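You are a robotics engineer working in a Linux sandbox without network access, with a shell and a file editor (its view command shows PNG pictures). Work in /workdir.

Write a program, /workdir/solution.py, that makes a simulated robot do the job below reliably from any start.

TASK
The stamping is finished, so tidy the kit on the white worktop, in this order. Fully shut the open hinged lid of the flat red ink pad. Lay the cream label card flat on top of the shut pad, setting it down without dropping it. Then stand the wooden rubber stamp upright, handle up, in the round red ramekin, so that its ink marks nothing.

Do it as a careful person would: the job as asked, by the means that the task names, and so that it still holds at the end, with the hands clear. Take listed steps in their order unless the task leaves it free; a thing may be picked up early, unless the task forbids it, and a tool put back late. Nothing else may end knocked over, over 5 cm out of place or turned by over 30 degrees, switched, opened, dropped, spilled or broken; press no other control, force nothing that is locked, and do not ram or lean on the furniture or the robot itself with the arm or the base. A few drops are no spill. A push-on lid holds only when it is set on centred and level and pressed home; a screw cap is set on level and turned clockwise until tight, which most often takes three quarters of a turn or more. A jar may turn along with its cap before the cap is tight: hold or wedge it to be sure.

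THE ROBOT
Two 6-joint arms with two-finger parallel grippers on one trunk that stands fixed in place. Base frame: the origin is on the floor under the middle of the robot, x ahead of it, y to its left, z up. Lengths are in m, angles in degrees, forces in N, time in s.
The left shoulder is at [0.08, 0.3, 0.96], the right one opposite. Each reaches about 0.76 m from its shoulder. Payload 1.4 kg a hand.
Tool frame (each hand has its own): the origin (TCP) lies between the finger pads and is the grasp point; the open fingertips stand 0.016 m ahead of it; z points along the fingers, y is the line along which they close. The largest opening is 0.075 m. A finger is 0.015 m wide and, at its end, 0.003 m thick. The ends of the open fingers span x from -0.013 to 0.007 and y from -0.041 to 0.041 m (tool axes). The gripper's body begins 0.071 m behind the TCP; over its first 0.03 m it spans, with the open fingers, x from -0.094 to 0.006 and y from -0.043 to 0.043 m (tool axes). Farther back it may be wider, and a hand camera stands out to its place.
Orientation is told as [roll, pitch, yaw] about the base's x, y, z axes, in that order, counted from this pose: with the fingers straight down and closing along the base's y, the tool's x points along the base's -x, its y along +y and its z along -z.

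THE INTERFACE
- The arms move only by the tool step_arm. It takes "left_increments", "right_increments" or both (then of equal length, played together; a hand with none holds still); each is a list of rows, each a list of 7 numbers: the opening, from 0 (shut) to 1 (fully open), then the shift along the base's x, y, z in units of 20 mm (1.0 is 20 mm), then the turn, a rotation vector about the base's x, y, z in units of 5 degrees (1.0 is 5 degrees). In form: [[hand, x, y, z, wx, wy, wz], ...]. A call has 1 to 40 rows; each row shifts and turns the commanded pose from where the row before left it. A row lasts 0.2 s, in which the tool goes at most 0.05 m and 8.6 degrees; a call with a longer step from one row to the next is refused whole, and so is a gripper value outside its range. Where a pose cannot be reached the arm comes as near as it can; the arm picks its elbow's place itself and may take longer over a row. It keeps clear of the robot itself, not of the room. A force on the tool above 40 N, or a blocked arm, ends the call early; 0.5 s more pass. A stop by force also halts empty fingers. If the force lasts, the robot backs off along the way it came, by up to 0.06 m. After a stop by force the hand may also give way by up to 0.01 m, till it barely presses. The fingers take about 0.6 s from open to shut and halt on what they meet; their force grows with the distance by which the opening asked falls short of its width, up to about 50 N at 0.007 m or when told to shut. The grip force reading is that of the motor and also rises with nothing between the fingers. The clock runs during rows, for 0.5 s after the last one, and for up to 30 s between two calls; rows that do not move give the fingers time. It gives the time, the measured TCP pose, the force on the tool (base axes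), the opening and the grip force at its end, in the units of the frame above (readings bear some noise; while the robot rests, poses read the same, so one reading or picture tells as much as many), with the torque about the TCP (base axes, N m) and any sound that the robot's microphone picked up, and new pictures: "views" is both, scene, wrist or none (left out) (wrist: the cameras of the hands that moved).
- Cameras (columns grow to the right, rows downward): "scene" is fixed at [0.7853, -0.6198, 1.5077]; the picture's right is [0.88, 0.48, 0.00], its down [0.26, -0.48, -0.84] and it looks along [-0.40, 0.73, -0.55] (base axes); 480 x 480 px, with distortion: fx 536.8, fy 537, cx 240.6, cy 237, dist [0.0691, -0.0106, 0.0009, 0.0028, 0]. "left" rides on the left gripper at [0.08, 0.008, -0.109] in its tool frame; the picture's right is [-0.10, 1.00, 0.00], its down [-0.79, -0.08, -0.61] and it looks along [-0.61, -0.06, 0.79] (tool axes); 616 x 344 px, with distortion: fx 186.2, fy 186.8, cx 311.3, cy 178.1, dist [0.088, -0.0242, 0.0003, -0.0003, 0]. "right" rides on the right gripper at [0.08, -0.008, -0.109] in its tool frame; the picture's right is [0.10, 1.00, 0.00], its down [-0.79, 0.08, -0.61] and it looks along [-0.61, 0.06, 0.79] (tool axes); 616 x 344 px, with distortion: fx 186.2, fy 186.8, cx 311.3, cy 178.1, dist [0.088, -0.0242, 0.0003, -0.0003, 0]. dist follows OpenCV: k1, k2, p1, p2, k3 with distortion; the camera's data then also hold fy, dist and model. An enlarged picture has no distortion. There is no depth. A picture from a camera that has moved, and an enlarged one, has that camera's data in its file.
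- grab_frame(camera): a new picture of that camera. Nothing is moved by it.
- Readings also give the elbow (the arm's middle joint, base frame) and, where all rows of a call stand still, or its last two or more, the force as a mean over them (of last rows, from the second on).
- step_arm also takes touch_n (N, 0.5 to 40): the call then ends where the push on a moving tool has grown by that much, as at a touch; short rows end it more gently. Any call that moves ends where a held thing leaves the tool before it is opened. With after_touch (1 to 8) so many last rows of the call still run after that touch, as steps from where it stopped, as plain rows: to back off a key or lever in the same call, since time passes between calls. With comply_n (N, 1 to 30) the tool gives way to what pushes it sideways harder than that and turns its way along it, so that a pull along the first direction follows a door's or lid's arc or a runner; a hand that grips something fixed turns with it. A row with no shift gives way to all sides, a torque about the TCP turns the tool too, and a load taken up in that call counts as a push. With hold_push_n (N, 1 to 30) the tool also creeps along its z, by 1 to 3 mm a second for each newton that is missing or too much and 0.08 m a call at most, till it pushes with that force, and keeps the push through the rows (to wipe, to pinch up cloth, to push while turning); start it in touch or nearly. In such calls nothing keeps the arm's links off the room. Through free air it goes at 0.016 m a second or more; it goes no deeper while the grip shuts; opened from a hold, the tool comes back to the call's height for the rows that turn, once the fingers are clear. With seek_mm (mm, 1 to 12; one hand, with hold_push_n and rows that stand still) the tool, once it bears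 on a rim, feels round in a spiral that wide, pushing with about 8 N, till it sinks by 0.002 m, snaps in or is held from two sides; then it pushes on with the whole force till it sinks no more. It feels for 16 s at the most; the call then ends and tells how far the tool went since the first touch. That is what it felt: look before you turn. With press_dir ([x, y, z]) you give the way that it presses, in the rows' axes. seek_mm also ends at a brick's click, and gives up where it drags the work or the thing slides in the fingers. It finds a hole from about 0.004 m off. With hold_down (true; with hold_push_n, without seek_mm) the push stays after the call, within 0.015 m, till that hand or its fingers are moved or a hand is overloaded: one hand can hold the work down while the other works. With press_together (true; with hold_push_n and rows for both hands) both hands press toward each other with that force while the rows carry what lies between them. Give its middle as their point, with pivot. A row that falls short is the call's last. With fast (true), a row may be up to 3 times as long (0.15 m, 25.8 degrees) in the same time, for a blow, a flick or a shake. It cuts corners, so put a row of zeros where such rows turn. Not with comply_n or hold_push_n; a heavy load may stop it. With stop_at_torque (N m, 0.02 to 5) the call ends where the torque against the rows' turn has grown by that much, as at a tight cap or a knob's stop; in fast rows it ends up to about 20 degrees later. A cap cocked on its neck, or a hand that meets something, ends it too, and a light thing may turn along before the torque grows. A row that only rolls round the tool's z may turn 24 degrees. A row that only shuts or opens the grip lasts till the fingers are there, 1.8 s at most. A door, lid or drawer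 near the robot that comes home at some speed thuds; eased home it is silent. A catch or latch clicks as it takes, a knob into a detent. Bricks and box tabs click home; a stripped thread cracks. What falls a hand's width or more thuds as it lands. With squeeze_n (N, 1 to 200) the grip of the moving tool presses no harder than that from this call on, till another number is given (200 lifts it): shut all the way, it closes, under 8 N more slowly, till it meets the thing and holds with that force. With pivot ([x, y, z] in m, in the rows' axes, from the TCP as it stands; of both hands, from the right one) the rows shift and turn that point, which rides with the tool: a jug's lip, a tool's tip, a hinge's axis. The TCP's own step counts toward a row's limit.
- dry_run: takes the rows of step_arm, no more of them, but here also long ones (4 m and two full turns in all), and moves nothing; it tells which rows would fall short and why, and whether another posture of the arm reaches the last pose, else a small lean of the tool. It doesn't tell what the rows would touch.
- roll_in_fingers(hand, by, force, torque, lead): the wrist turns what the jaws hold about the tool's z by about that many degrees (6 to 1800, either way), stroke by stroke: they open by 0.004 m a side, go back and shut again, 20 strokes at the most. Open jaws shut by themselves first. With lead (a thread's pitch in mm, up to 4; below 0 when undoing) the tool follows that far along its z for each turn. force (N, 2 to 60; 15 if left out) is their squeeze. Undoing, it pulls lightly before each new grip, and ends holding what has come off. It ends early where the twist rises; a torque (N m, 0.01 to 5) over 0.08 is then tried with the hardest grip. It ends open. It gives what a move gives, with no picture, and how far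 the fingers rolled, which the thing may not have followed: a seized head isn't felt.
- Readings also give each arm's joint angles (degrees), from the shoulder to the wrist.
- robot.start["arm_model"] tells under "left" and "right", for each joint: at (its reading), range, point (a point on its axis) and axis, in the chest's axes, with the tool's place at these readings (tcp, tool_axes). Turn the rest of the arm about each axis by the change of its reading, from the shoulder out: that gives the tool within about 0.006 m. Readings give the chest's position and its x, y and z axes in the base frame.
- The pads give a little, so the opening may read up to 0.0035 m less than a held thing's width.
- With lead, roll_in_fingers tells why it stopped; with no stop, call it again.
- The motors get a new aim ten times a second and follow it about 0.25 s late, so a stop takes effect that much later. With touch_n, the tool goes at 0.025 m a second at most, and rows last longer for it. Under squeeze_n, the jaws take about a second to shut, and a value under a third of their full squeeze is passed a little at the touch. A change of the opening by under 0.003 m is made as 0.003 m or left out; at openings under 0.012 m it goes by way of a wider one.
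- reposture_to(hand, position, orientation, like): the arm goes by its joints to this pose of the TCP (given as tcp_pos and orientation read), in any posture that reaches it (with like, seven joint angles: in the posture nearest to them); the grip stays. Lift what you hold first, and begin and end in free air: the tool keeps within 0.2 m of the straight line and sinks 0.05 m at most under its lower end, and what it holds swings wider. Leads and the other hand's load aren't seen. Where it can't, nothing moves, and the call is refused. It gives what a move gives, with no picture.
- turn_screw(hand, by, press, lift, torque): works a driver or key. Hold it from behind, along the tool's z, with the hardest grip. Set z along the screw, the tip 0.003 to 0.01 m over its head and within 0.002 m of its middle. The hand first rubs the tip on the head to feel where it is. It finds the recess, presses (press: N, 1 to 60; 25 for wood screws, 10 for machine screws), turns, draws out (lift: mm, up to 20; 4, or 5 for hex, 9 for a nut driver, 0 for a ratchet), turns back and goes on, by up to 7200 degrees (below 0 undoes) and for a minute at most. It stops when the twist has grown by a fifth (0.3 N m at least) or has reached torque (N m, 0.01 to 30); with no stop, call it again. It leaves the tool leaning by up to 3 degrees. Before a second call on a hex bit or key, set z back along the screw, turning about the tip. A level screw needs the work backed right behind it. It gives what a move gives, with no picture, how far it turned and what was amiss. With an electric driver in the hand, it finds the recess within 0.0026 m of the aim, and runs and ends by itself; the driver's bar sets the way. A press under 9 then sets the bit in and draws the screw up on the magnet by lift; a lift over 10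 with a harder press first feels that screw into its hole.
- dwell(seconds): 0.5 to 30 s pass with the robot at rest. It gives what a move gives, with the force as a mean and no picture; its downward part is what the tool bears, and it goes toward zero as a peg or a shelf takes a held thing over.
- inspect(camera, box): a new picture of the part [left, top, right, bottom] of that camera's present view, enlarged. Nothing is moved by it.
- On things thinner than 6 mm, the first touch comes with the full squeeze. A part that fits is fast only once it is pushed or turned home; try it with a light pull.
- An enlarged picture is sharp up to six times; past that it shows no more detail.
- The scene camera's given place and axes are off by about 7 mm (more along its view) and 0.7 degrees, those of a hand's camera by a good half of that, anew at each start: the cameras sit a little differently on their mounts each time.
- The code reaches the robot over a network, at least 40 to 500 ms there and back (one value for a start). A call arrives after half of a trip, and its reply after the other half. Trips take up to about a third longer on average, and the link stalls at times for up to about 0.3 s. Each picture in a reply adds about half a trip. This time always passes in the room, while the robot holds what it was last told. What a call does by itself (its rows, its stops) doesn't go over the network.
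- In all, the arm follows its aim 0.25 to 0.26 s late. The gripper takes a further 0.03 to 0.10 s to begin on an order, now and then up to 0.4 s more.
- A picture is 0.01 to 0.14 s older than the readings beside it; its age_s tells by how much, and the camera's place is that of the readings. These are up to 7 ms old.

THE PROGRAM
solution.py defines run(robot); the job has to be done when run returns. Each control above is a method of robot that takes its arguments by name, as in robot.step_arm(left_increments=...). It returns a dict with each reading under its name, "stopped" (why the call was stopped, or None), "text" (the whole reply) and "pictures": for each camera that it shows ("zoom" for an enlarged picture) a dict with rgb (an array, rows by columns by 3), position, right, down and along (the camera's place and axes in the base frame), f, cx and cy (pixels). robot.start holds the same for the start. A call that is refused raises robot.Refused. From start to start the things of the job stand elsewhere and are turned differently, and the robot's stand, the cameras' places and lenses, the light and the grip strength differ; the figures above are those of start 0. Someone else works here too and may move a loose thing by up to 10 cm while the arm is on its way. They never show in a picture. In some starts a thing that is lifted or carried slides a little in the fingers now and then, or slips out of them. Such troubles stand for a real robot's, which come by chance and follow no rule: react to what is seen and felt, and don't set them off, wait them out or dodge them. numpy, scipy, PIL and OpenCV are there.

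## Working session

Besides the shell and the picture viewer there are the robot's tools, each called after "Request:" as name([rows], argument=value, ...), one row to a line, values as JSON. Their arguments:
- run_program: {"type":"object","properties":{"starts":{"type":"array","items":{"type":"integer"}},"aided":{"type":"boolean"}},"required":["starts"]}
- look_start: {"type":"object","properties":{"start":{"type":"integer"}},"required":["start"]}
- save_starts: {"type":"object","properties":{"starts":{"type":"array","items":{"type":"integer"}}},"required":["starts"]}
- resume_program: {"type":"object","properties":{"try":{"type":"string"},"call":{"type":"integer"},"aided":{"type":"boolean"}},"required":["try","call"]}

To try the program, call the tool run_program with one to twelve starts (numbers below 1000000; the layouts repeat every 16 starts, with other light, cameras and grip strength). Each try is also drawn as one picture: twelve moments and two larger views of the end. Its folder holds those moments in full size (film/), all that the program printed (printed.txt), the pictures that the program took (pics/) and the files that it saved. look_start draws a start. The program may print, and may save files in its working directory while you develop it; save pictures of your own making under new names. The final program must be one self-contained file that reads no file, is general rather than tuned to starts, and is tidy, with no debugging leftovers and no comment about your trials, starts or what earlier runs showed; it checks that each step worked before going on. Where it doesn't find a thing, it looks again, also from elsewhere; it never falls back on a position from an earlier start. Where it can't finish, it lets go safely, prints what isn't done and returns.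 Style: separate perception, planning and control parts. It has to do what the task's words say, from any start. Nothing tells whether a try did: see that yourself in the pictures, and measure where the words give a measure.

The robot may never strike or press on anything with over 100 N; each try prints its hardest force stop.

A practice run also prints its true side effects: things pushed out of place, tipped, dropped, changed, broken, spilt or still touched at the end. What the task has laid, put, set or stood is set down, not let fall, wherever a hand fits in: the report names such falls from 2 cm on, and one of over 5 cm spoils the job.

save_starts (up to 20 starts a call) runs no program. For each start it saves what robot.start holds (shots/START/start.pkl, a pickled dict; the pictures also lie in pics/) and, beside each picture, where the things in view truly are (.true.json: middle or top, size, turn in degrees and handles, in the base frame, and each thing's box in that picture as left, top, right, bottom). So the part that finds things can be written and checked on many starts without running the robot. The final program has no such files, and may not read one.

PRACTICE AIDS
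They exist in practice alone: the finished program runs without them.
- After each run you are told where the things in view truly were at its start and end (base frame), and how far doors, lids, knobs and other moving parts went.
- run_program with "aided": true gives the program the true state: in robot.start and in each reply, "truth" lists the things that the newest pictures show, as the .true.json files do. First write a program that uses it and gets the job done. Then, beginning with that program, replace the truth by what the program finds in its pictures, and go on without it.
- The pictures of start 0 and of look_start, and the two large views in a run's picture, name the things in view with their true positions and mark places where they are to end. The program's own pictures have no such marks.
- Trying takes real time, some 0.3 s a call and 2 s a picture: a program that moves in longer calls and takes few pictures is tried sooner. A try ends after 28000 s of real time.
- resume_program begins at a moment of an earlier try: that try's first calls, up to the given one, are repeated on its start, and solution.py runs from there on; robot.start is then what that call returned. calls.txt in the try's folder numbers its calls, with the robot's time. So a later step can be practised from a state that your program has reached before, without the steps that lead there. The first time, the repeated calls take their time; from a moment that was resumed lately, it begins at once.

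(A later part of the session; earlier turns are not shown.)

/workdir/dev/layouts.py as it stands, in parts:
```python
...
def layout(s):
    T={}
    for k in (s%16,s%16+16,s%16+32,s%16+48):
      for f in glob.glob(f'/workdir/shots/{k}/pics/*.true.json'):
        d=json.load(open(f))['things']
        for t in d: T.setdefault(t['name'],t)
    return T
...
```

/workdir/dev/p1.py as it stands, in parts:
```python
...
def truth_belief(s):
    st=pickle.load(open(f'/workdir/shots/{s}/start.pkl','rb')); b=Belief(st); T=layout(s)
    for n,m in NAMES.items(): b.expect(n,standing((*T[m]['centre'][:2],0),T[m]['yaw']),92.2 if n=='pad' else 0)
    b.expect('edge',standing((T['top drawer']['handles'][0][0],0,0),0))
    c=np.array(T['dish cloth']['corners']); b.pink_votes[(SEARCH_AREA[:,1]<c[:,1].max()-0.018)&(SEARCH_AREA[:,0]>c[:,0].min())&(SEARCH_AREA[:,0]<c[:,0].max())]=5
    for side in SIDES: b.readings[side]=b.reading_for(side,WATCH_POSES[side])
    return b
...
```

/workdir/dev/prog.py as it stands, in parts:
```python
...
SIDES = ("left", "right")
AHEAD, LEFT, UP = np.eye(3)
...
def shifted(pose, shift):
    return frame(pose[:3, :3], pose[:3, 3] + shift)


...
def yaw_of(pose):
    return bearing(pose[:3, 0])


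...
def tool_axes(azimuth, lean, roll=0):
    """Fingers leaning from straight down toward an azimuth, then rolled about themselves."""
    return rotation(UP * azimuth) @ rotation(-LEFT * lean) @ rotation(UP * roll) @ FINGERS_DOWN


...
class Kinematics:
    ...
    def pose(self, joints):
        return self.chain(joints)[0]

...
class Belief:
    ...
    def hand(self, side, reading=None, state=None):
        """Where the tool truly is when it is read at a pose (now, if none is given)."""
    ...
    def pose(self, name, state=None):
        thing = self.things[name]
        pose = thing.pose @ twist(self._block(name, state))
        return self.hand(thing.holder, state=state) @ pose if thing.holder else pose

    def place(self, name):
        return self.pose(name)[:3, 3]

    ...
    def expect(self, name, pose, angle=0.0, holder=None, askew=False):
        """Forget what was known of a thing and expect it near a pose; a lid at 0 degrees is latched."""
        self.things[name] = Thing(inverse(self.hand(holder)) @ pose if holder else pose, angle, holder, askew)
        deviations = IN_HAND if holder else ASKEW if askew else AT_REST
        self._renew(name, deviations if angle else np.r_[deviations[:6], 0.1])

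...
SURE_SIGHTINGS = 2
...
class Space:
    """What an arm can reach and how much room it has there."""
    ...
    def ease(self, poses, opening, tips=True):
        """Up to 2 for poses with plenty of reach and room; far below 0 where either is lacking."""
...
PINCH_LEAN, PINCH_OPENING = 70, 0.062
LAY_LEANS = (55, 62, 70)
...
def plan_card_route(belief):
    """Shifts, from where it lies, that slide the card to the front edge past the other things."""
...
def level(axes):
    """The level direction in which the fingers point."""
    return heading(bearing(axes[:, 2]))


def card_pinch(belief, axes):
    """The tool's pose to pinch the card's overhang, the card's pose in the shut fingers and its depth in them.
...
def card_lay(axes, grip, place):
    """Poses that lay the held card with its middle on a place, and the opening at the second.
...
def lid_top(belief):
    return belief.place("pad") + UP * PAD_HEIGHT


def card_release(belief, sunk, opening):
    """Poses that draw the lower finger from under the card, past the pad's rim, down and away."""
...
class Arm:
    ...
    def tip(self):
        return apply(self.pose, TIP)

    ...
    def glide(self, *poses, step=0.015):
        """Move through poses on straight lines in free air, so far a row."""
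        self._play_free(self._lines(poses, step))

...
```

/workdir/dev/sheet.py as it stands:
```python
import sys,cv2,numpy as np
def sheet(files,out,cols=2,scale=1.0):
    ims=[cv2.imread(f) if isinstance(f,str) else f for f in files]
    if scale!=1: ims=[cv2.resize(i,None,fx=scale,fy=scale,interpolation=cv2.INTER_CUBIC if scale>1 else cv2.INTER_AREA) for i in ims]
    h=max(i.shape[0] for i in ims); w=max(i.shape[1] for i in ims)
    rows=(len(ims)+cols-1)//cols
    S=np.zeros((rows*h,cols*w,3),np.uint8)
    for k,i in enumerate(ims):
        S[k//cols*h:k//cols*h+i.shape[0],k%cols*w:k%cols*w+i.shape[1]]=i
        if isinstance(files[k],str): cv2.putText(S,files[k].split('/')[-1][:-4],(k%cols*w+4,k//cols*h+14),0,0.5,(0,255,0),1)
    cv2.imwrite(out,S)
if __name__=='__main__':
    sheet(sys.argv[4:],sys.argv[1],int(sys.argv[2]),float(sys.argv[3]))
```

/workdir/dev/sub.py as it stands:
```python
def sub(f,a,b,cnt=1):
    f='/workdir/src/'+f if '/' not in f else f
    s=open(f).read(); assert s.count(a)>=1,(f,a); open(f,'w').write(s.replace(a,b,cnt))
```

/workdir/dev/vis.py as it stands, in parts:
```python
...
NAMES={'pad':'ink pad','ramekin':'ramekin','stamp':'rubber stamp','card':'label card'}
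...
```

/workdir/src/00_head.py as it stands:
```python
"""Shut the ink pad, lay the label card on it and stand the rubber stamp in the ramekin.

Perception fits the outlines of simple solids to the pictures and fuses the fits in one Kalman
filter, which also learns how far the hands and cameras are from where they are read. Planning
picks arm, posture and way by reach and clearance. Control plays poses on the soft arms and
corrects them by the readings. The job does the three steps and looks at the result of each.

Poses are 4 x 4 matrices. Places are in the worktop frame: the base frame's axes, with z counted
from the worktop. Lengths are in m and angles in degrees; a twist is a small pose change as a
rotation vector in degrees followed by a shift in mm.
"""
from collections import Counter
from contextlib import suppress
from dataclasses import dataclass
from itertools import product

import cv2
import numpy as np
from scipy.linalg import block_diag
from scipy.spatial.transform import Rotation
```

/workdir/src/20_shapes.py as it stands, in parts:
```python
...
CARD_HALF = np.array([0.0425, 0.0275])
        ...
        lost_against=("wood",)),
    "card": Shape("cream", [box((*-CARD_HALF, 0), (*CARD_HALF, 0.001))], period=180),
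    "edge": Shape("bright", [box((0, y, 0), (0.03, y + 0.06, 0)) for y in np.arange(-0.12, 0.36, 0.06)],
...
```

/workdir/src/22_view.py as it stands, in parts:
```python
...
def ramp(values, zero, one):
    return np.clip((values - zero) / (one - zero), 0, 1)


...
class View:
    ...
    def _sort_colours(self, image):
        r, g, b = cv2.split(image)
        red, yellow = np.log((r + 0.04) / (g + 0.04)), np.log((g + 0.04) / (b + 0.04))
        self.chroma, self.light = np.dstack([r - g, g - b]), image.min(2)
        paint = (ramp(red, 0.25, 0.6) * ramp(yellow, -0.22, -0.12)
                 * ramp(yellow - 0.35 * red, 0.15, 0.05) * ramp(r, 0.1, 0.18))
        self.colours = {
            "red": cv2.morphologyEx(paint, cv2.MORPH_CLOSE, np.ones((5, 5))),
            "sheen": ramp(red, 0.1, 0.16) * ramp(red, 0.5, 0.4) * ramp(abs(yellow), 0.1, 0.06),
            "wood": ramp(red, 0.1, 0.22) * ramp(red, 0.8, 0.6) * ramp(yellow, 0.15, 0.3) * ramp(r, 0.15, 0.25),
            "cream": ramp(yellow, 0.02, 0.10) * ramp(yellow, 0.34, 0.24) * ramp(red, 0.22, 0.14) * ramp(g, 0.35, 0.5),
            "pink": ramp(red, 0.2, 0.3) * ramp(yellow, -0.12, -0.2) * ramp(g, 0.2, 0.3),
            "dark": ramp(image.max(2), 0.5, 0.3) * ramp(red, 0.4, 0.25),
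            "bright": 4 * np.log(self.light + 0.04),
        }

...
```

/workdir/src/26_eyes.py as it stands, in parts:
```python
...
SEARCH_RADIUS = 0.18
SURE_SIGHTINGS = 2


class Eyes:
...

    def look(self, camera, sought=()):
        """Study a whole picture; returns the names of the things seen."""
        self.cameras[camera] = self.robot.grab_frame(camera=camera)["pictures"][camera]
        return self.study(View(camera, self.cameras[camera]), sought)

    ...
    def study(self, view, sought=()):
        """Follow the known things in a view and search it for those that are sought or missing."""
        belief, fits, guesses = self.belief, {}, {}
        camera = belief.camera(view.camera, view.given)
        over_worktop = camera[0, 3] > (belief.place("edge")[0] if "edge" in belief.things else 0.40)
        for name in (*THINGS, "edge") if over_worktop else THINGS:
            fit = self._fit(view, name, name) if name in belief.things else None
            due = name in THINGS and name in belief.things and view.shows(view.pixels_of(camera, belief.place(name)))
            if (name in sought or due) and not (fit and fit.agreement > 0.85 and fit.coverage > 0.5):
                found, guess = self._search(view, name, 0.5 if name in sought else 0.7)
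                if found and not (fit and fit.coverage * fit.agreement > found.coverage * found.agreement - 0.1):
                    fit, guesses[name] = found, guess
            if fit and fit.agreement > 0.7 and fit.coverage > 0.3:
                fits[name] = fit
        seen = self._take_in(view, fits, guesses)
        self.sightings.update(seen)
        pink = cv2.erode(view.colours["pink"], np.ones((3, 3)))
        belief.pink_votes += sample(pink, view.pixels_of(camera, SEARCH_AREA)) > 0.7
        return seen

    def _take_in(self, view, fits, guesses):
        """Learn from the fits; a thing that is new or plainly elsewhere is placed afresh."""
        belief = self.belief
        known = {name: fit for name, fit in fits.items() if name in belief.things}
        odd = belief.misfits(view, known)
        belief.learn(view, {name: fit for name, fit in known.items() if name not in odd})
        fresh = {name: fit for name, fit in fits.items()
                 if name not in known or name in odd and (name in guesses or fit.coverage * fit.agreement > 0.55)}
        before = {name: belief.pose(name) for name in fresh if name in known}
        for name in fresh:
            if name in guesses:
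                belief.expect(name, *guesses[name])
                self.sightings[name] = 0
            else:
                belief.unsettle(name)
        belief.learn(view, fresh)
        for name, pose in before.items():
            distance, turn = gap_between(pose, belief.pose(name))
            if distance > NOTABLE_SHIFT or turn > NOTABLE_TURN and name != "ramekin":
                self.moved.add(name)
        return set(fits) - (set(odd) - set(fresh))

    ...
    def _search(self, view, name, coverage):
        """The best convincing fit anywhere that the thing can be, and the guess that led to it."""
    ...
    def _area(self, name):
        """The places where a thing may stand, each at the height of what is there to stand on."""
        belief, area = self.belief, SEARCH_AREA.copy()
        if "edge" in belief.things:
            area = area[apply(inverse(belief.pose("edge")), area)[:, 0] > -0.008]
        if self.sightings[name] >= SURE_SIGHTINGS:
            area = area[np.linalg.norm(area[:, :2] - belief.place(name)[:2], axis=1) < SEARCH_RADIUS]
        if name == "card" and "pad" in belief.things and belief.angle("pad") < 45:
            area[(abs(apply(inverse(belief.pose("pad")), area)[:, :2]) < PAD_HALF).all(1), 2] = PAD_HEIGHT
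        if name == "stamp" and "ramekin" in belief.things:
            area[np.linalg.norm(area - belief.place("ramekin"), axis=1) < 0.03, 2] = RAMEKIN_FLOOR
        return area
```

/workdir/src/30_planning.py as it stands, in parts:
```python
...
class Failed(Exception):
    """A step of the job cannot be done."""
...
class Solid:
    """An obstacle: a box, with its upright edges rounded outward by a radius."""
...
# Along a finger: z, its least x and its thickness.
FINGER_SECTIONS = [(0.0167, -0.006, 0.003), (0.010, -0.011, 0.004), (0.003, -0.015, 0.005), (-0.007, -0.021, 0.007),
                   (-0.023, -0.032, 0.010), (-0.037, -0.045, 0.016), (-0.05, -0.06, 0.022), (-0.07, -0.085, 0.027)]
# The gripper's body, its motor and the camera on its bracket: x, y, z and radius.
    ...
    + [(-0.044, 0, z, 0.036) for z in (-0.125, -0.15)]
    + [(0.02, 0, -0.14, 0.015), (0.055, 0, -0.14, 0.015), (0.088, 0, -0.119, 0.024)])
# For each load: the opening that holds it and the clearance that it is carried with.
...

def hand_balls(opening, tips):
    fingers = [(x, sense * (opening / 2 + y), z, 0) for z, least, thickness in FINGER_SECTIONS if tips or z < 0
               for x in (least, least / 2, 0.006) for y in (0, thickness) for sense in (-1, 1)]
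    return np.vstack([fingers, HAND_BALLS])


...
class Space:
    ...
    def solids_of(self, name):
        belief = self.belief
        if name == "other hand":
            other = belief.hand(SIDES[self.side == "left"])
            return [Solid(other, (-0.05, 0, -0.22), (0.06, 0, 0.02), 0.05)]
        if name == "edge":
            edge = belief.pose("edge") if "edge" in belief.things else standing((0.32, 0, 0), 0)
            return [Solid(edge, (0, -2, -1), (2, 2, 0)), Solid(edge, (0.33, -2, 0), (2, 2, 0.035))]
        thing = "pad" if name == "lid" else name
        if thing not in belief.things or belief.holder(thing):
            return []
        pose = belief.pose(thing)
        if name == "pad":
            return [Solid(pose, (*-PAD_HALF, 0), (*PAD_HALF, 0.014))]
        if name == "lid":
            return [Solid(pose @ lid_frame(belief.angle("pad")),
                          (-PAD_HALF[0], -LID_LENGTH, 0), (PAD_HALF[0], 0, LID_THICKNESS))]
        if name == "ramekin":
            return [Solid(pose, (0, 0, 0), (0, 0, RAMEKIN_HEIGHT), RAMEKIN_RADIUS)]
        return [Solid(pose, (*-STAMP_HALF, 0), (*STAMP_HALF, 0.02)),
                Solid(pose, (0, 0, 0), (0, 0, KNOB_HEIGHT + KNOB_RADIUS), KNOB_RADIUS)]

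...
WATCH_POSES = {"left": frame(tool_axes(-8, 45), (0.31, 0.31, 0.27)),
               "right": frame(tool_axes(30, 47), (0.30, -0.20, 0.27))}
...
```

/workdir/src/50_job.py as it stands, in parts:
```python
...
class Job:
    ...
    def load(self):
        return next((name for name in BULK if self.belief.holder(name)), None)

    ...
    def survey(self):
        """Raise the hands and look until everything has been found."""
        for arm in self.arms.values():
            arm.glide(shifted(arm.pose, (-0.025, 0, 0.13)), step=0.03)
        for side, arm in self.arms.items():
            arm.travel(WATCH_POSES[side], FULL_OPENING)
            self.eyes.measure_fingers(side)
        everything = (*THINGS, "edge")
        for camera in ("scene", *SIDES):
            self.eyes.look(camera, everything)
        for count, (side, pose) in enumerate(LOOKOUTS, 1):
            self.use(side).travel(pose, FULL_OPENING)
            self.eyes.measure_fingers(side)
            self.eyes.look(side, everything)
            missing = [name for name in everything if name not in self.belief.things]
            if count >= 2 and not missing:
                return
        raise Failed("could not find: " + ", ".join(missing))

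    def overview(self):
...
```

View /workdir/pics/a.png

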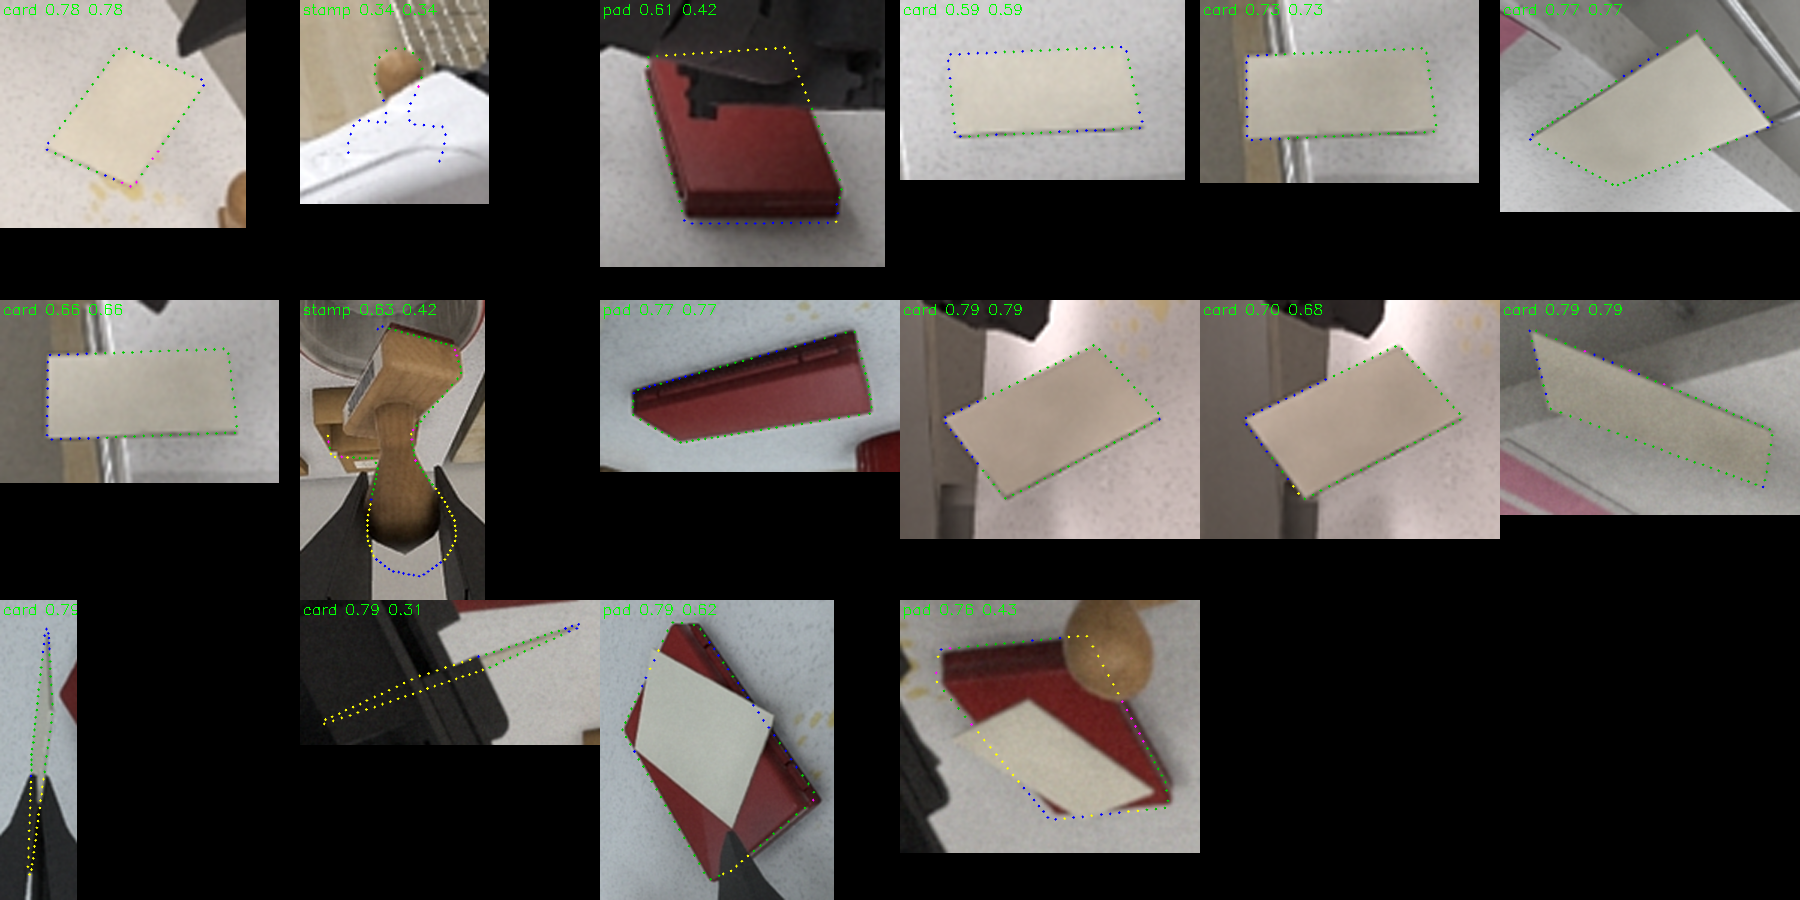

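```bash
cd /workdir/dev && python3 - <<'E'
from sub import sub
sub('20_shapes.py','''(*CARD_HALF, 0.001))], period=180),''','''(*CARD_HALF, 0.001))], period=180, lost_against=("cream",)),''')
sub('22_view.py','''        self.colours = {
            "red": cv2.morphologyEx(paint, cv2.MORPH_CLOSE, np.ones((5, 5))),''','''        shade = ramp(image.max(2), 0.5, 0.3) * ramp(red, 0.4, 0.25)
        self.colours = {
            "red": cv2.morphologyEx(paint, cv2.MORPH_CLOSE, np.ones((5, 5))),''')
sub('22_view.py','''"dark": ramp(image.max(2), 0.5, 0.3) * ramp(red, 0.4, 0.25),''','''"dark": cv2.morphologyEx(shade, cv2.MORPH_OPEN, np.ones((5, 5))),''')
# hand model
sub('30_planning.py','''FINGER_SECTIONS = [(0.0167, -0.006, 0.003), (0.010, -0.011, 0.004), (0.003, -0.015, 0.005), (-0.007, -0.021, 0.007),
                   (-0.023, -0.032, 0.010), (-0.037, -0.045, 0.016), (-0.05, -0.06, 0.022), (-0.07, -0.085, 0.027)]''','''FINGER_SECTIONS = [(0.0167, -0.006, 0.003), (0.010, -0.011, 0.004), (0.003, -0.016, 0.005), (-0.007, -0.024, 0.008),
                   (-0.021, -0.037, 0.015), (-0.033, -0.055, 0.024), (-0.042, -0.082, 0.029), (-0.056, -0.095, 0.028),
                   (-0.072, -0.095, 0.025)]''')
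sub('30_planning.py','''    + [(0.02, 0, -0.14, 0.015), (0.055, 0, -0.14, 0.015), (0.088, 0, -0.119, 0.024)])''','''    + [(x, 0, -0.123, 0.01) for x in (0.005, 0.03, 0.055)] + [(0.085, 0, -0.12, 0.019)])''')
sub('30_planning.py','''               for x in (least, least / 2, 0.006) for y in (0, thickness) for sense in (-1, 1)]''','''               for x in np.linspace(least, 0.006, 3 - int(least / 0.03)) for y in (0, thickness) for sense in (-1, 1)]''')
sub('30_planning.py','''def hand_balls(opening, tips):''','''@lru_cache
def hand_balls(opening, tips):''')
sub('00_head.py','from itertools','from functools import lru_cache\nfrom itertools')
# the hand that is not at work will have withdrawn
sub('30_planning.py','''            other = belief.hand(SIDES[self.side == "left"])
            return [Solid(other, (-0.05, 0, -0.22), (0.06, 0, 0.02), 0.05)]''','''            return [Solid(WATCH_POSES[SIDES[self.side == "left"]], (-0.05, 0, -0.22), (0.06, 0, 0.02), 0.05)]''')
sub('50_job.py','''            arm.glide(shifted(arm.pose, (-0.025, 0, 0.13)), step=0.03)
''','''            if arm.tip[2] < 0.08:
                arm.glide(shifted(arm.pose, (-0.025, 0, 0.09 - arm.tip[2])), step=0.03)
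''')
sub('50_job.py','''if name not in self.belief.things]
            if count >= 2''','''if self.eyes.sightings[name] < SURE_SIGHTINGS]
            if count >= 2''')
sub('50_job.py','''                return
        raise Failed("could not find: " + ", ".join(missing))''','''                return
        if not all(name in self.belief.things for name in missing):
            raise Failed("could not find: " + ", ".join(missing))''')
E
./build.sh dev/hook.py; export OMP_NUM_THREADS=1 OPENBLAS_NUM_THREADS=1; python3 ev.py 012; cat p1.py; cat mock.py; python3 - <<'E'
import pickle,glob
for s in range(16):
    st=pickle.load(open(f'/workdir/shots/{s}/start.pkl','rb')); print(s,st['left_tcp_pos'],st['right_tcp_pos'],st['left_orientation'])
E
```

```text
012_start10: mean err 3.2 p90 4.9 missed 0/0 4s
   v013 le saw p-sce want prsce mv  pa(-4,-3) ra(-4,-1) st(-3,-1) ca(-3,-1) lid95
012_start2: mean err 2.9 p90 4.0 missed 0/0 5s
   v008 le saw prsc- want prsce mv c pa(2,-6) ra(2,-8) st(3,-7) ca(236,552) lid91
   v009 ri saw prsc- want prsce mv c pa(0,-4) ra(-0,-6) st(1,-6) ca(381,445) lid91
   v011 le saw prsc- want prsce mv c pa(-1,-4) ra(-2,-5) st(-1,-5) ca(236,527) lid91
   v013 le saw p--c- want prsce mv c pa(2,-2) ra(1,-4) st(3,-3) ca(-0,-2) lid92
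012_start4: mean err 3.5 p90 5.5 missed 1/41 15s
   v013 le saw p--c- want prsce mv  pa(2,-2) ra(1,-1) st(1,-1) ca(1,-1) lid93
   v071 ri saw prsc- want p mv  pa(-1,-4) ra(-1,-4) st(-1,-4) ca(-2,-7) lid-0
   v084 le saw prsc- want  mv c pa(-2,-3) ra(-1,-4) st(-1,-4) ca(-3,-4) lid-0
   v111 le saw -rs-- want sr mv  pa(-4,-2) ra(-4,-3) st(-11,-4) ca(3,-5) lid-0
   v114 sc saw prsc- want  mv c pa(-4,-3) ra(-4,-4) st(-4,-4) ca(-3,-3) lid0
012_start9: mean err 2.8 p90 4.8 missed 1/18 13s
   v013 le saw p-sce want prsce mv  pa(4,0) ra(6,1) st(5,2) ca(1,-1) lid93
   v015 ri saw prsc- want  mv  pa(4,1) ra(6,2) st(5,2) ca(1,-0) lid93
   v083 sc saw pr-c- want cp mv p pa(0,-1) ra(2,-0) st(4,-7) ca(-0,-1) lid-0
   v087 le saw -rsc- want  mv s pa(1,-1) ra(2,-0) st(1,0) ca(-0,-1) lid-0
from vis import *
def truth_belief(s):
    st=pickle.load(open(f'/workdir/shots/{s}/start.pkl','rb')); b=Belief(st); T=layout(s)
    for n,m in NAMES.items(): b.expect(n,standing((*T[m]['centre'][:2],0),T[m]['yaw']),92.2 if n=='pad' else 0)
    b.expect('edge',standing((T['top drawer']['handles'][0][0],0,0),0))
    c=np.array(T['dish cloth']['corners']); b.pink_votes[(SEARCH_AREA[:,1]<c[:,1].max()-0.018)&(SEARCH_AREA[:,0]>c[:,0].min())&(SEARCH_AREA[:,0]<c[:,0].max())]=5
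    for side in SIDES: b.readings[side]=b.reading_for(side,WATCH_POSES[side])
    return b
def desc(side,axes):
    e=Rotation.from_matrix(axes@FINGERS_DOWN).as_euler('ZYZ',degrees=True); return f"{side[0]} az{wrapped(e[0]+180):.0f} l{e[1]:.0f} r{wrapped(e[2]+180):.0f}"
if __name__=='__main__':
  b=truth_belief(0)
  for side,p in [*WATCH_POSES.items(),*LOOKOUTS]:
    sp=Space(b,side); q=sp.joints(p); print(side,q.round(0),round(sp.arm.margin(q)),'cam',(p@b.mounts[side])[:3,3].round(2),(p@b.mounts[side])[:3,2].round(2))
  for s in range(16):
    b=truth_belief(s); t=time.time(); o=f'{s:2d}'
    try:
        p=plan_lid_sweep(b); 
        b.expect('pad',b.pose('pad'),0); p=plan_touch(b,[lid_catch(b)],'press')
        r=plan_card_route(b)
        c=b.place('card'); p=plan_touch(b,[c]+[c+x for x in r],'drag'); o+=' '+desc(p.side,p.axes)
        b.expect('card',shifted(b.pose('card'),r[-1]+AHEAD*.002)); p=plan_card_pinch(b)
        pin,grip,depth=card_pinch(b,p.axes); sc,lay,way=best_put(Space(b,p.side),'card',grip,card_drawn_in(b,pin))
        o+=f' | {desc(p.side,p.axes)} > {desc(p.side,lay[:3,:3])} {sc:.1f} h{way[1][2,3]*1000:.0f} d{depth*1000:.0f} o{card_lay(lay[:3,:3],grip,lid_top(b))[2]*1000:.0f} ask{wrapped(yaw_of(lay@grip)-yaw_of(b.pose("pad")),180):.0f}'
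        p=plan_stamp_grasp(b); g=stamp_grasp(b,p.axes); sc,lay,way=best_put(Space(b,p.side,('stamp',)),'stamp',inverse(g)@b.pose('stamp'),g); o+=f' | {desc(p.side,p.axes)} > {desc(p.side,lay[:3,:3])} {sc:.1f} h{way[1][2,3]*1000:.0f}'
    except Failed as e: o+=' FAIL '+str(e)
    print(o,f'{time.time()-t:.1f}s')
"""Crude offline stand-in: perfect arms, flat-shaded pictures, scripted physics. Smoke tests only."""
import sys,os,pickle,importlib.util,time; sys.path.insert(0,'/workdir/dev')
import numpy as np, cv2
from layouts import layout
spec=importlib.util.spec_from_file_location('solution','/workdir/solution.py'); S=importlib.util.module_from_spec(spec); sys.modules['solution']=S; spec.loader.exec_module(S)
globals().update({k:v for k,v in vars(S).items() if not k.startswith('_')})
NAMES={'pad':'ink pad','ramekin':'ramekin','stamp':'rubber stamp','card':'label card'}
COL={'pad':(150,45,45),'ramekin':(160,35,35),'stamp':(165,120,75),'card':(215,205,175)}
class Mock:
    class Refused(Exception): pass
    def __init__(s,n,events=None):
        s.start=pickle.load(open(f'/workdir/shots/{n}/start.pkl','rb')); T=layout(n); b=Belief(s.start); s.mounts=b.mounts; s.hand=dict(b.readings)
        s.P={k:standing((*T[m]['centre'][:2],.91),T[m]['yaw']) for k,m in NAMES.items()}; s.lid=92.2; s.edge=T['top drawer']['handles'][0][0]
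        s.w={k:.075 for k in SIDES}; s.held=None; s.t=0; s.events=events or (lambda s:None); s.stop=None
    def step_arm(s,**kw):
        side='left' if 'left_increments' in kw else 'right'; heard=None; s.stop=None; rows=kw[side+'_increments']; assert 1<=len(rows)<=40
        for r in rows:
            assert 0<=r[0]<=1 and np.linalg.norm(r[1:4])*.02<=.05 and np.linalg.norm(r[4:])*5<=8.6,r
            old=s.hand[side]; h=s.hand[side]=frame(rotation(np.array(r[4:])*5)@old[:3,:3],old[:3,3]+np.array(r[1:4])*.02); s.t+=.2
            tip=apply(h,TIP); w=r[0]*.075; loc=apply(inverse(s.P['pad']),tip)
            if w<.002 and not s.held:
                if s.lid>20 and abs(loc[0])<.06 and -.03<loc[1]<.01 and loc[2]<.07: s.lid=3.6
                if 0<s.lid<20 and (abs(loc[:2])<PAD_HALF+.01).all() and loc[2]<.018: s.lid=0; heard='click'
                c=s.P['card'][:3,3]
                if tip[2]<c[2]+.002 and c[2]<.915 and np.linalg.norm(tip[:2]-c[:2])<.05 and apply(old,TIP)[2]<c[2]-.003 and abs(h[2,3]-old[2,3])<.002: s.P['card']=shifted(s.P['card'],(h-old)[:3,3]*(1,1,0))
                if s.w[side]>=.002 and abs(h[2,1])>.8 and np.linalg.norm(tip-c)<.05:
                    f=level(h[:3,:3]); R=rotation(np.cross(UP,f)*20)@s.P['card'][:3,:3]; s.held=('card',side,inverse(h)@frame(R,tip+h[:3,2]*((c-tip)@f+.006)),.0008)
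            if w<.03 and not s.held and np.linalg.norm(h[:3,3]-apply(s.P['stamp'],UP*KNOB_HEIGHT))<.012: s.held=('stamp',side,inverse(h)@s.P['stamp'],.0297)
            if s.held and s.held[1]==side:
                n,_,g,ww=s.held; s.P[n]=h@g
                if w>ww+.003: s.drop()
                else: w=ww
            s.w[side]=w; s.events(s)
            if s.stop: break
        s.t+=.5; out={'stopped':s.stop,'time_s':s.t,'heard':heard,'truth':s.truth()}
        for k in SIDES:
            out[k+'_tcp_pos']=s.hand[k][:3,3]; out[k+'_orientation']=Rotation.from_matrix(s.hand[k][:3,:3]@FINGERS_DOWN).as_euler('xyz',degrees=True); out[k+'_grip_width']=s.w[k]
        return out
    def drop(s):
        n=s.held[0]; p=s.P[n]; p=frame(righting(p)@p[:3,:3],p[:3,3]); s.w[s.held[1]]=0; s.held=None; z=.91
        if n=='card' and (abs(apply(inverse(s.P['pad']),p[:3,3])[:2])<PAD_HALF).all(): z+=PAD_HEIGHT
        if n=='stamp' and np.linalg.norm((p-s.P['ramekin'])[:2,3])<.02: z+=RAMEKIN_FLOOR
        s.P[n]=standing((*p[:2,3],z),yaw_of(p))
    def truth(s):
        return [dict(name=m,centre=s.P[k][:3,3],foot_top_z=[s.P[k][2,3]],yaw=yaw_of(s.P[k]),tilt=tilt_of(s.P[k])) for k,m in NAMES.items()]+[dict(name='ink pad lid',now=s.lid)]
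    def picture(s,cam,box_=None):
        p=s.start['pictures'][cam]; C=camera_pose(p) if cam=='scene' else s.hand[cam]@s.mounts[cam]; H,W=p['rgb'].shape[:2]; f,cx,cy=p['f'],p['cx'],p['cy']
        if box_: k=W/(box_[2]-box_[0]); f,cx,cy=f*k,(cx-box_[0])*k,(cy-box_[1])*k
        im=np.full((H*2,W*2,3),90,np.uint8); Ci=inverse(C)
        def fill(pts,col):
            q=apply(Ci,pts)
            if q[:,2].min()>.01: cv2.fillConvexPoly(im,cv2.convexHull((((q[:,:2]/q[:,2:]*f+(cx,cy))*2+.5)*16).clip(-2e5,2e5).astype(np.int32)),col,cv2.LINE_8,4)
        for x in np.arange(s.edge,s.edge+.5,.05):
            for y in np.arange(-.5,.7,.1): fill(box((x,y,.91),(x+.05,y+.1,.91)),(205,205,205))
        for n in sorted(s.P,key=lambda n:(s.P[n][2,3]>.915 if n!='card' or s.P[n][2,3]>.915 else -1,-np.linalg.norm(s.P[n][:3,3]-C[:3,3]))):
            sh=SHAPES[n]
            for k,x in enumerate(sh.solids+([apply(lid_frame(s.lid),sh.lid)] if n=='pad' else [])):
                if not(n=='stamp' and k==0 and .915<s.P[n][2,3]<.94): fill(apply(s.P[n],x),COL[n])
            if n=='ramekin': fill(apply(s.P[n],sh.hole),(170,170,170))
        for k in SIDES:
            for sense,x in zip((1,-1),SHAPES['fingers'].solids): fill(apply(s.hand[k],x+(0,sense*(s.w[k]-.075)/2,0)),(45,45,45))
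        return dict(rgb=cv2.resize(im,(W,H),interpolation=cv2.INTER_AREA),position=C[:3,3],right=C[:3,0],down=C[:3,1],along=C[:3,2],f=f,cx=cx,cy=cy)
    def grab_frame(s,camera): return {'pictures':{camera:s.picture(camera)}}
    def inspect(s,camera,box): return {'pictures':{'zoom':s.picture(camera,box)}}
def go(n,events=None):
    os.makedirs('/tmp/mock',exist_ok=True); os.chdir('/tmp/mock'); os.system('rm -f /tmp/mock/*')
    m=Mock(n,events); S.run(m)
    print('   card',(apply(inverse(m.P['pad']),m.P['card'][:3,3])*1000).round(),'stamp',((m.P['stamp']-m.P['ramekin'])[:3,3]*1000).round(),'lid',m.lid)
if __name__=='__main__':
    for n in map(int,sys.argv[1:]): go(n)
0 [0.3044, 0.3002, 0.8864] [0.3034, -0.2993, 0.8849] [-0.3, 0.3, 0.0]
1 [0.3053, 0.2998, 0.8846] [0.3055, -0.2981, 0.8843] [0.3, 0.1, -0.7]
2 [0.3057, 0.3005, 1.0331] [0.2379, -0.4609, 1.0338] [0.4, -0.2, -0.4]
3 [0.3059, 0.2984, 0.8849] [0.3073, -0.3024, 0.8848] [-0.3, -0.1, -0.4]
4 [0.3063, 0.2981, 0.8851] [0.3062, -0.2977, 0.8843] [-0.3, -0.3, -0.5]
5 [0.307, 0.3003, 0.8856] [0.3072, -0.2981, 0.8844] [-0.4, -0.4, 0.0]
6 [0.3023, 0.2979, 0.888] [0.3076, -0.2982, 0.8852] [-0.3, 0.7, -0.5]
7 [0.3053, 0.3, 0.8845] [0.3056, -0.2981, 0.8842] [0.3, -0.1, -0.6]
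8 [0.3064, 0.3004, 1.0331] [0.2382, -0.4618, 1.0345] [0.4, -0.2, -0.5]
9 [0.3058, 0.2998, 0.8853] [0.3066, -0.2983, 0.8845] [0.3, -0.2, -0.5]
10 [0.3061, 0.3001, 0.8845] [0.3052, -0.3024, 0.8845] [-0.4, -0.2, -0.1]
11 [0.3065, 0.3001, 0.8849] [0.3067, -0.3023, 0.8845] [-0.4, -0.3, 0.0]
12 [0.3078, 0.2997, 0.8854] [0.3062, -0.3021, 0.8844] [0.2, -0.5, -0.6]
13 [0.3058, 0.3001, 1.0333] [0.2382, -0.4609, 1.034] [0.3, -0.2, -0.5]
14 [0.3057, 0.3003, 0.8848] [0.304, -0.2992, 0.8843] [-0.4, -0.1, 0.1]
15 [0.307, 0.2976, 0.8848] [0.3055, -0.3022, 0.8842] [-0.4, -0.5, -0.7]
```

```bash
cd /workdir/dev && python3 - <<'E'
from vis import *
import collections
R=collections.defaultdict(list)
for s in range(16):
    T=layout(s)
    for n,t in T.items():
        if 'centre' in t: R[n].append((s,*t['centre']))
for n,v in R.items():
    v=np.array(v); print(f"{n:28s} n{len(v):2d} x {v[:,1].min():.2f}..{v[:,1].max():.2f} y {v[:,2].min():.2f}..{v[:,2].max():.2f} z {v[:,3].min():.2f}..{v[:,3].max():.2f}")
for s in range(16):
    T=layout(s); print(s,'edge %.2f'%T['top drawer']['handles'][0][0],'drawer y %.2f'%T['top drawer']['handles'][0][1],' '.join(f"{n[:2]}({T[m]['centre'][0]:.2f},{T[m]['centre'][1]:.2f})" for n,m in NAMES.items()))
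E
```

```text
ink pad lid                  n16 x 0.38..0.65 y -0.08..0.38 z 0.95..0.95
label card                   n16 x 0.42..0.55 y -0.05..0.11 z 0.91..0.91
ink pad                      n16 x 0.42..0.66 y -0.04..0.34 z 0.92..0.92
rubber stamp                 n16 x 0.37..0.63 y 0.19..0.49 z 0.95..0.95
ramekin                      n16 x 0.47..0.64 y 0.21..0.49 z 0.93..0.93
sponge                       n16 x 0.49..0.54 y -0.49..-0.34 z 0.93..0.93
dish cloth                   n16 x 0.49..0.54 y -0.28..-0.13 z 0.91..0.91
top drawer                   n16 x 0.57..0.62 y 0.02..0.17 z 0.79..0.79
second drawer                n 2 x 0.62..0.62 y 0.12..0.12 z 0.64..0.64
kraft soap box               n 3 x 0.71..0.71 y 0.28..0.33 z 0.93..0.93
0 edge 0.38 drawer y 0.12 pa(0.66,0.09) ra(0.63,0.29) st(0.43,0.26) ca(0.42,0.06)
1 edge 0.38 drawer y 0.07 pa(0.60,0.06) ra(0.51,0.34) st(0.61,0.26) ca(0.50,0.11)
2 edge 0.33 drawer y 0.07 pa(0.42,0.15) ra(0.57,0.29) st(0.44,0.37) ca(0.46,0.03)
3 edge 0.38 drawer y 0.02 pa(0.49,0.12) ra(0.62,0.33) st(0.47,0.36) ca(0.54,-0.04)
4 edge 0.38 drawer y 0.07 pa(0.64,0.02) ra(0.60,0.35) st(0.50,0.40) ca(0.45,-0.02)
5 edge 0.38 drawer y 0.12 pa(0.53,0.18) ra(0.48,0.43) st(0.63,0.30) ca(0.55,0.05)
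6 edge 0.38 drawer y 0.02 pa(0.61,0.11) ra(0.63,0.28) st(0.49,0.28) ca(0.54,-0.04)
7 edge 0.38 drawer y 0.07 pa(0.54,0.03) ra(0.61,0.32) st(0.48,0.33) ca(0.43,0.08)
8 edge 0.33 drawer y 0.17 pa(0.59,0.34) ra(0.48,0.49) st(0.37,0.49) ca(0.46,0.11)
9 edge 0.38 drawer y 0.02 pa(0.53,0.12) ra(0.47,0.30) st(0.41,0.19) ca(0.54,-0.03)
10 edge 0.38 drawer y 0.07 pa(0.61,0.14) ra(0.47,0.39) st(0.42,0.19) ca(0.44,0.06)
11 edge 0.38 drawer y 0.02 pa(0.43,0.11) ra(0.63,0.27) st(0.42,0.28) ca(0.55,-0.04)
12 edge 0.38 drawer y 0.02 pa(0.60,-0.04) ra(0.63,0.21) st(0.47,0.35) ca(0.45,-0.01)
13 edge 0.33 drawer y 0.07 pa(0.42,0.20) ra(0.57,0.32) st(0.45,0.39) ca(0.53,0.10)
14 edge 0.38 drawer y 0.02 pa(0.61,0.07) ra(0.59,0.22) st(0.48,0.31) ca(0.54,-0.05)
15 edge 0.38 drawer y 0.02 pa(0.57,0.13) ra(0.64,0.29) st(0.49,0.34) ca(0.46,-0.05)
```

```bash
cd /workdir/dev && python3 - <<'E'
from sub import sub
sub('26_eyes.py','''                found, guess = self._search(view, name, 0.5 if name in sought else 0.7)
''','''                lenient = name == "edge" or name in sought and self.sure_of(name)
                found, guess = self._search(view, name, 0.5 if lenient else 0.72)
''')
sub('26_eyes.py','''        if self.sightings[name] >= SURE_SIGHTINGS:
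''','''        if self.sure_of(name):
''')
sub('26_eyes.py','''                self.sightings[name] = 0
''','''                self.sightings[name] *= self.sure_of(name)
''')
sub('26_eyes.py','''    def look(self, camera, sought=()):''','''    def sure_of(self, name):
        """Whether two pictures have agreed on a thing, so that it is not taken for a look-alike."""
        return self.sightings[name] >= 2

    def look(self, camera, sought=()):''')
sub('26_eyes.py',"SURE_SIGHTINGS = 2\n","")
sub('50_job.py','if self.eyes.sightings[name] < SURE_SIGHTINGS]','if not self.eyes.sure_of(name)]')
E
./build.sh dev/hook.py; export OMP_NUM_THREADS=1 OPENBLAS_NUM_THREADS=1; python3 ev.py 012; python3 p1.py | tail -16
```

```text
012_start10: mean err 3.4 p90 5.1 missed 0/0 4s
   v013 le saw p-sce want prsce mv  pa(-4,-4) ra(-3,-2) st(-3,-2) ca(-3,-2) lid94
012_start2: mean err 4.1 p90 5.3 missed 0/0 5s
   v013 le saw p--c- want prsce mv  pa(4,1) ra(5,-1) st(6,1) ca(2,0) lid92
012_start4: mean err 3.5 p90 5.5 missed 1/41 15s
   v013 le saw p--c- want prsce mv  pa(2,-2) ra(1,-1) st(1,-1) ca(1,-1) lid93
   v071 ri saw prsc- want p mv  pa(-1,-4) ra(-1,-4) st(-1,-4) ca(-2,-7) lid-0
   v084 le saw prsc- want  mv c pa(-2,-3) ra(-1,-4) st(-1,-4) ca(-3,-4) lid-0
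   v111 le saw -rs-- want sr mv  pa(-4,-2) ra(-4,-3) st(-11,-4) ca(3,-5) lid-0
   v114 sc saw prsc- want  mv c pa(-4,-3) ra(-4,-4) st(-4,-4) ca(-3,-3) lid0
012_start9: mean err 2.8 p90 4.8 missed 1/18 13s
   v013 le saw p-sce want prsce mv  pa(4,0) ra(6,1) st(5,2) ca(1,-1) lid93
   v015 ri saw prsc- want  mv  pa(4,1) ra(6,2) st(5,2) ca(1,-0) lid93
   v083 sc saw pr-c- want cp mv p pa(0,-1) ra(2,-0) st(4,-7) ca(-0,-1) lid-0
   v087 le saw -rsc- want  mv s pa(1,-1) ra(2,-0) st(1,0) ca(-0,-1) lid-0
 0 l az-34 l40 r0 | l az-15 l70 r-90 > l az10 l55 r-90 1.4 h108 d20 o60 ask-11 | l az-7 l45 r0 > l az-1 l45 r0 2.0 h126 3.9s
 1 l az-27 l40 r0 | l az0 l70 r-90 > l az-40 l55 r-90 1.4 h81 d20 o60 ask2 | l az-4 l45 r0 > l az6 l45 r0 2.0 h126 3.4s
 2 l az-39 l40 r0 | l az0 l70 r-90 > l az20 l55 r-90 1.4 h67 d13 o48 ask-3 | l az10 l45 r0 > l az-1 l45 r0 2.0 h126 4.5s
 3 r az32 l40 r0 | l az0 l70 r-90 > l az10 l55 r-90 1.5 h68 d13 o50 ask-1 | l az8 l45 r0 > l az3 l45 r0 2.0 h126 4.5s
 4 l az-42 l40 r0 | r az-15 l70 r90 > r az50 l55 r90 1.1 h81 d20 o60 ask-18 | l az13 l45 r0 > l az5 l45 r0 2.0 h126 4.1s
 5 l az-32 l40 r0 | r az0 l70 r90 > r az60 l55 r90 1.3 h86 d20 o60 ask-17 | l az0 l45 r0 > l az17 l45 r0 2.0 h126 4.0s
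 6 r az32 l40 r0 | l az0 l70 r-90 > l az-30 l55 r-90 1.4 h67 d13 o49 ask-5 | l az-2 l45 r0 > l az-2 l45 r0 2.0 h126 3.6s
 7 l az-33 l40 r0 | l az30 l70 r-90 > l az-50 l55 r-90 1.3 h86 d20 o60 ask1 | l az4 l45 r0 > l az2 l45 r0 2.0 h126 4.5s
 8 l az-29 l40 r0 | l az0 l70 r-90 > l az60 l55 r-90 1.5 h70 d14 o56 ask-4 | l az32 l45 r0 > l az24 l45 r0 2.0 h126 2.7s
 9 l az-39 l40 r0 | l az15 l70 r-90 > l az-10 l55 r-90 1.2 h84 d20 o60 ask23 | l az-18 l45 r0 > l az1 l45 r0 2.0 h126 3.6s
10 l az-34 l40 r0 | l az-15 l70 r90 > l az-60 l55 r90 1.5 h115 d19 o60 ask3 | l az-17 l45 r0 > l az12 l45 r0 2.0 h126 3.7s
11 r az33 l40 r0 | r az-15 l70 r90 > r az70 l55 r90 1.1 h93 d20 o60 ask-19 | l az-4 l45 r0 > l az-3 l45 r0 2.0 h126 4.3s
12 l az-41 l40 r0 | r az-15 l70 r90 > r az40 l55 r90 0.9 h77 d17 o60 ask-40 | l az7 l45 r0 > l az-9 l45 r0 2.0 h126 3.5s
13 l az-5 l40 r0 | r az0 l70 r90 > r az50 l55 r90 1.4 h75 d18 o60 ask-9 | l az13 l45 r0 > l az3 l45 r0 2.0 h126 3.2s
14 r az32 l40 r0 | l az0 l70 r-90 > l az-40 l55 r-90 1.5 h83 d20 o60 ask8 | l az1 l45 r0 > l az-8 l45 r0 2.0 h126 4.3s
15 l az-44 l40 r0 | l az0 l70 r-90 > l az-30 l55 r-90 1.5 h68 d13 o51 ask1 | l az6 l45 r0 > l az-1 l45 r0 2.0 h126 3.8s
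```

```bash
cd /workdir/dev && cat > p2.py <<'E'
from p1 import *
for s in map(int,sys.argv[1:]):
    b=truth_belief(s); b.expect('pad',b.pose('pad'),0); r=plan_card_route(b)
    b.expect('card',shifted(b.pose('card'),r[-1]+AHEAD*.002)); print(s,'card',b.place('card').round(3),round(yaw_of(b.pose('card'))),'pad',b.place('pad').round(3),round(yaw_of(b.pose('pad'))))
    for side in SIDES:
        sp=Space(b,side)
        for roll in(-90,90):
            o=f'  {side[0]} r{roll} take'; grip0=None
            for az in range(-45,46,15):
                ax=tool_axes(az,PINCH_LEAN,roll); pin,grip,d=card_pinch(b,ax); e=sp.ease([pin,shifted(pin,-level(ax)*.03)],PINCH_OPENING,tips=False)
                o+=f' {az}:{e:.1f}/d{d*1000:.0f}' if e>0 else ''
                if az==0: grip0=grip
            o+='\n       lay'
            for az in range(-90,91,10):
                best=-9
                for lean in LAY_LEANS:
                    lay,sunk,op=card_lay(tool_axes(az,lean,roll),grip0,lid_top(b)); e=min(sp.ease([lay],0,tips=False),sp.ease([sunk,*card_release(b,sunk,op)[1:]],op,tips=False))
                    if e>best: best,bl=e,lean
                o+=f' {az}:{best:.1f}@{bl}' if best>0 else ''
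            print(o)
E
python3 p2.py 4 9 11 12
```

```text
4 card [ 0.39 -0.02  0.  ] -3 pad [0.638 0.017 0.   ] 83
  l r-90 take -45:1.8/d15 -30:2.0/d20 -15:2.0/d20 0:2.0/d20 15:1.8/d20
       lay -50:1.4@62 -40:1.8@55 -30:2.0@55 -20:2.0@55 -10:2.0@55 0:2.0@55 10:1.9@62
  l r90 take -30:1.7/d20 -15:1.3/d20
       lay -60:1.9@62 -50:2.0@55 -40:2.0@55 -30:2.0@55 -20:2.0@55 -10:1.7@55 0:1.3@62
  r r-90 take 15:1.5/d20 30:1.4/d20
       lay 0:1.2@62 10:1.6@62 20:2.0@55 30:2.0@55 40:2.0@55 50:2.0@55 60:1.9@62
  r r90 take -15:1.8/d20 0:2.0/d20 15:2.0/d20 30:1.8/d20 45:1.5/d10
       lay 0:1.9@62 10:2.0@55 20:2.0@55 30:2.0@55 40:1.9@55 50:1.5@62 60:1.0@62
9 card [ 0.39  -0.025  0.   ] 38 pad [0.526 0.125 0.   ] 174
  l r-90 take -45:1.8/d1 -30:2.0/d9 -15:2.0/d18 0:2.0/d20 15:1.8/d20
       lay -10:1.9@55 0:2.0@55 10:2.0@55 20:2.0@55 30:2.0@55 40:1.2@62
  l r90 take -30:1.8/d9 -15:1.3/d18
       lay
  r r-90 take 15:1.5/d20 30:1.4/d20
       lay 10:0.9@62 20:1.4@62 30:1.9@55 40:2.0@55 50:2.0@55 60:2.0@55 70:2.0@55 80:1.9@62
  r r90 take -15:1.8/d18 0:2.0/d20 15:2.0/d20 30:1.8/d20 45:1.4/d16
       lay 30:1.7@62 40:2.0@55 50:2.0@55 60:1.7@62 70:1.2@62
11 card [ 0.39  -0.039  0.   ] 153 pad [0.426 0.114 0.   ] -106
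  l r-90 take -45:2.0/d18 -30:2.0/d20 -15:2.0/d20 0:2.0/d20 15:1.8/d20
       lay -50:0.9@55 -40:1.8@55 -30:2.0@55 -20:2.0@55 -10:2.0@55 0:2.0@55 10:2.0@55 20:2.0@55 30:1.7@55
  l r90 take -30:1.9/d20 -15:1.3/d20
       lay -40:1.5@55 -30:2.0@55 -20:2.0@55 -10:1.7@62 0:1.2@70
  r r-90 take 15:1.5/d20 30:1.4/d13
       lay 20:1.2@62 30:1.6@62 40:2.0@55 50:2.0@55 60:2.0@55 70:2.0@55 80:2.0@55 90:2.0@55
  r r90 take -30:1.2/d20 -15:1.8/d20 0:2.0/d20 15:2.0/d20 30:1.6/d13 45:1.3/d2
       lay -10:1.5@70 0:2.0@55 10:2.0@55 20:2.0@55 30:2.0@55 40:2.0@55 50:2.0@55 60:2.0@62 70:1.4@62
12 card [ 0.39  -0.013  0.   ] 110 pad [ 0.602 -0.041  0.   ] -160
  l r-90 take -45:1.7/d20 -30:2.0/d20 -15:2.0/d17 0:2.0/d15 15:1.8/d11
       lay -60:1.2@62 -50:1.6@62 -40:2.0@55 -30:2.0@55 -20:2.0@55 -10:2.0@55 0:1.9@62 10:1.2@62
  l r90 take -30:1.7/d20 -15:1.4/d17
       lay -70:1.6@62 -60:2.0@55 -50:2.0@55 -40:2.0@55 -30:2.0@55 -20:1.9@55 -10:1.4@62 0:0.9@62
  r r-90 take 15:1.5/d11 30:1.5/d8
       lay 0:1.2@62 10:1.7@55 20:2.0@55 30:2.0@55 40:2.0@55 50:2.0@55 60:2.0@55 70:1.9@62
  r r90 take -15:1.8/d17 0:2.0/d15 15:2.0/d11 30:1.9/d8 45:1.5/d4
       lay -20:1.9@62 -10:2.0@55 0:2.0@55 10:2.0@55 20:2.0@55 30:2.0@55 40:1.8@55 50:1.3@62
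```

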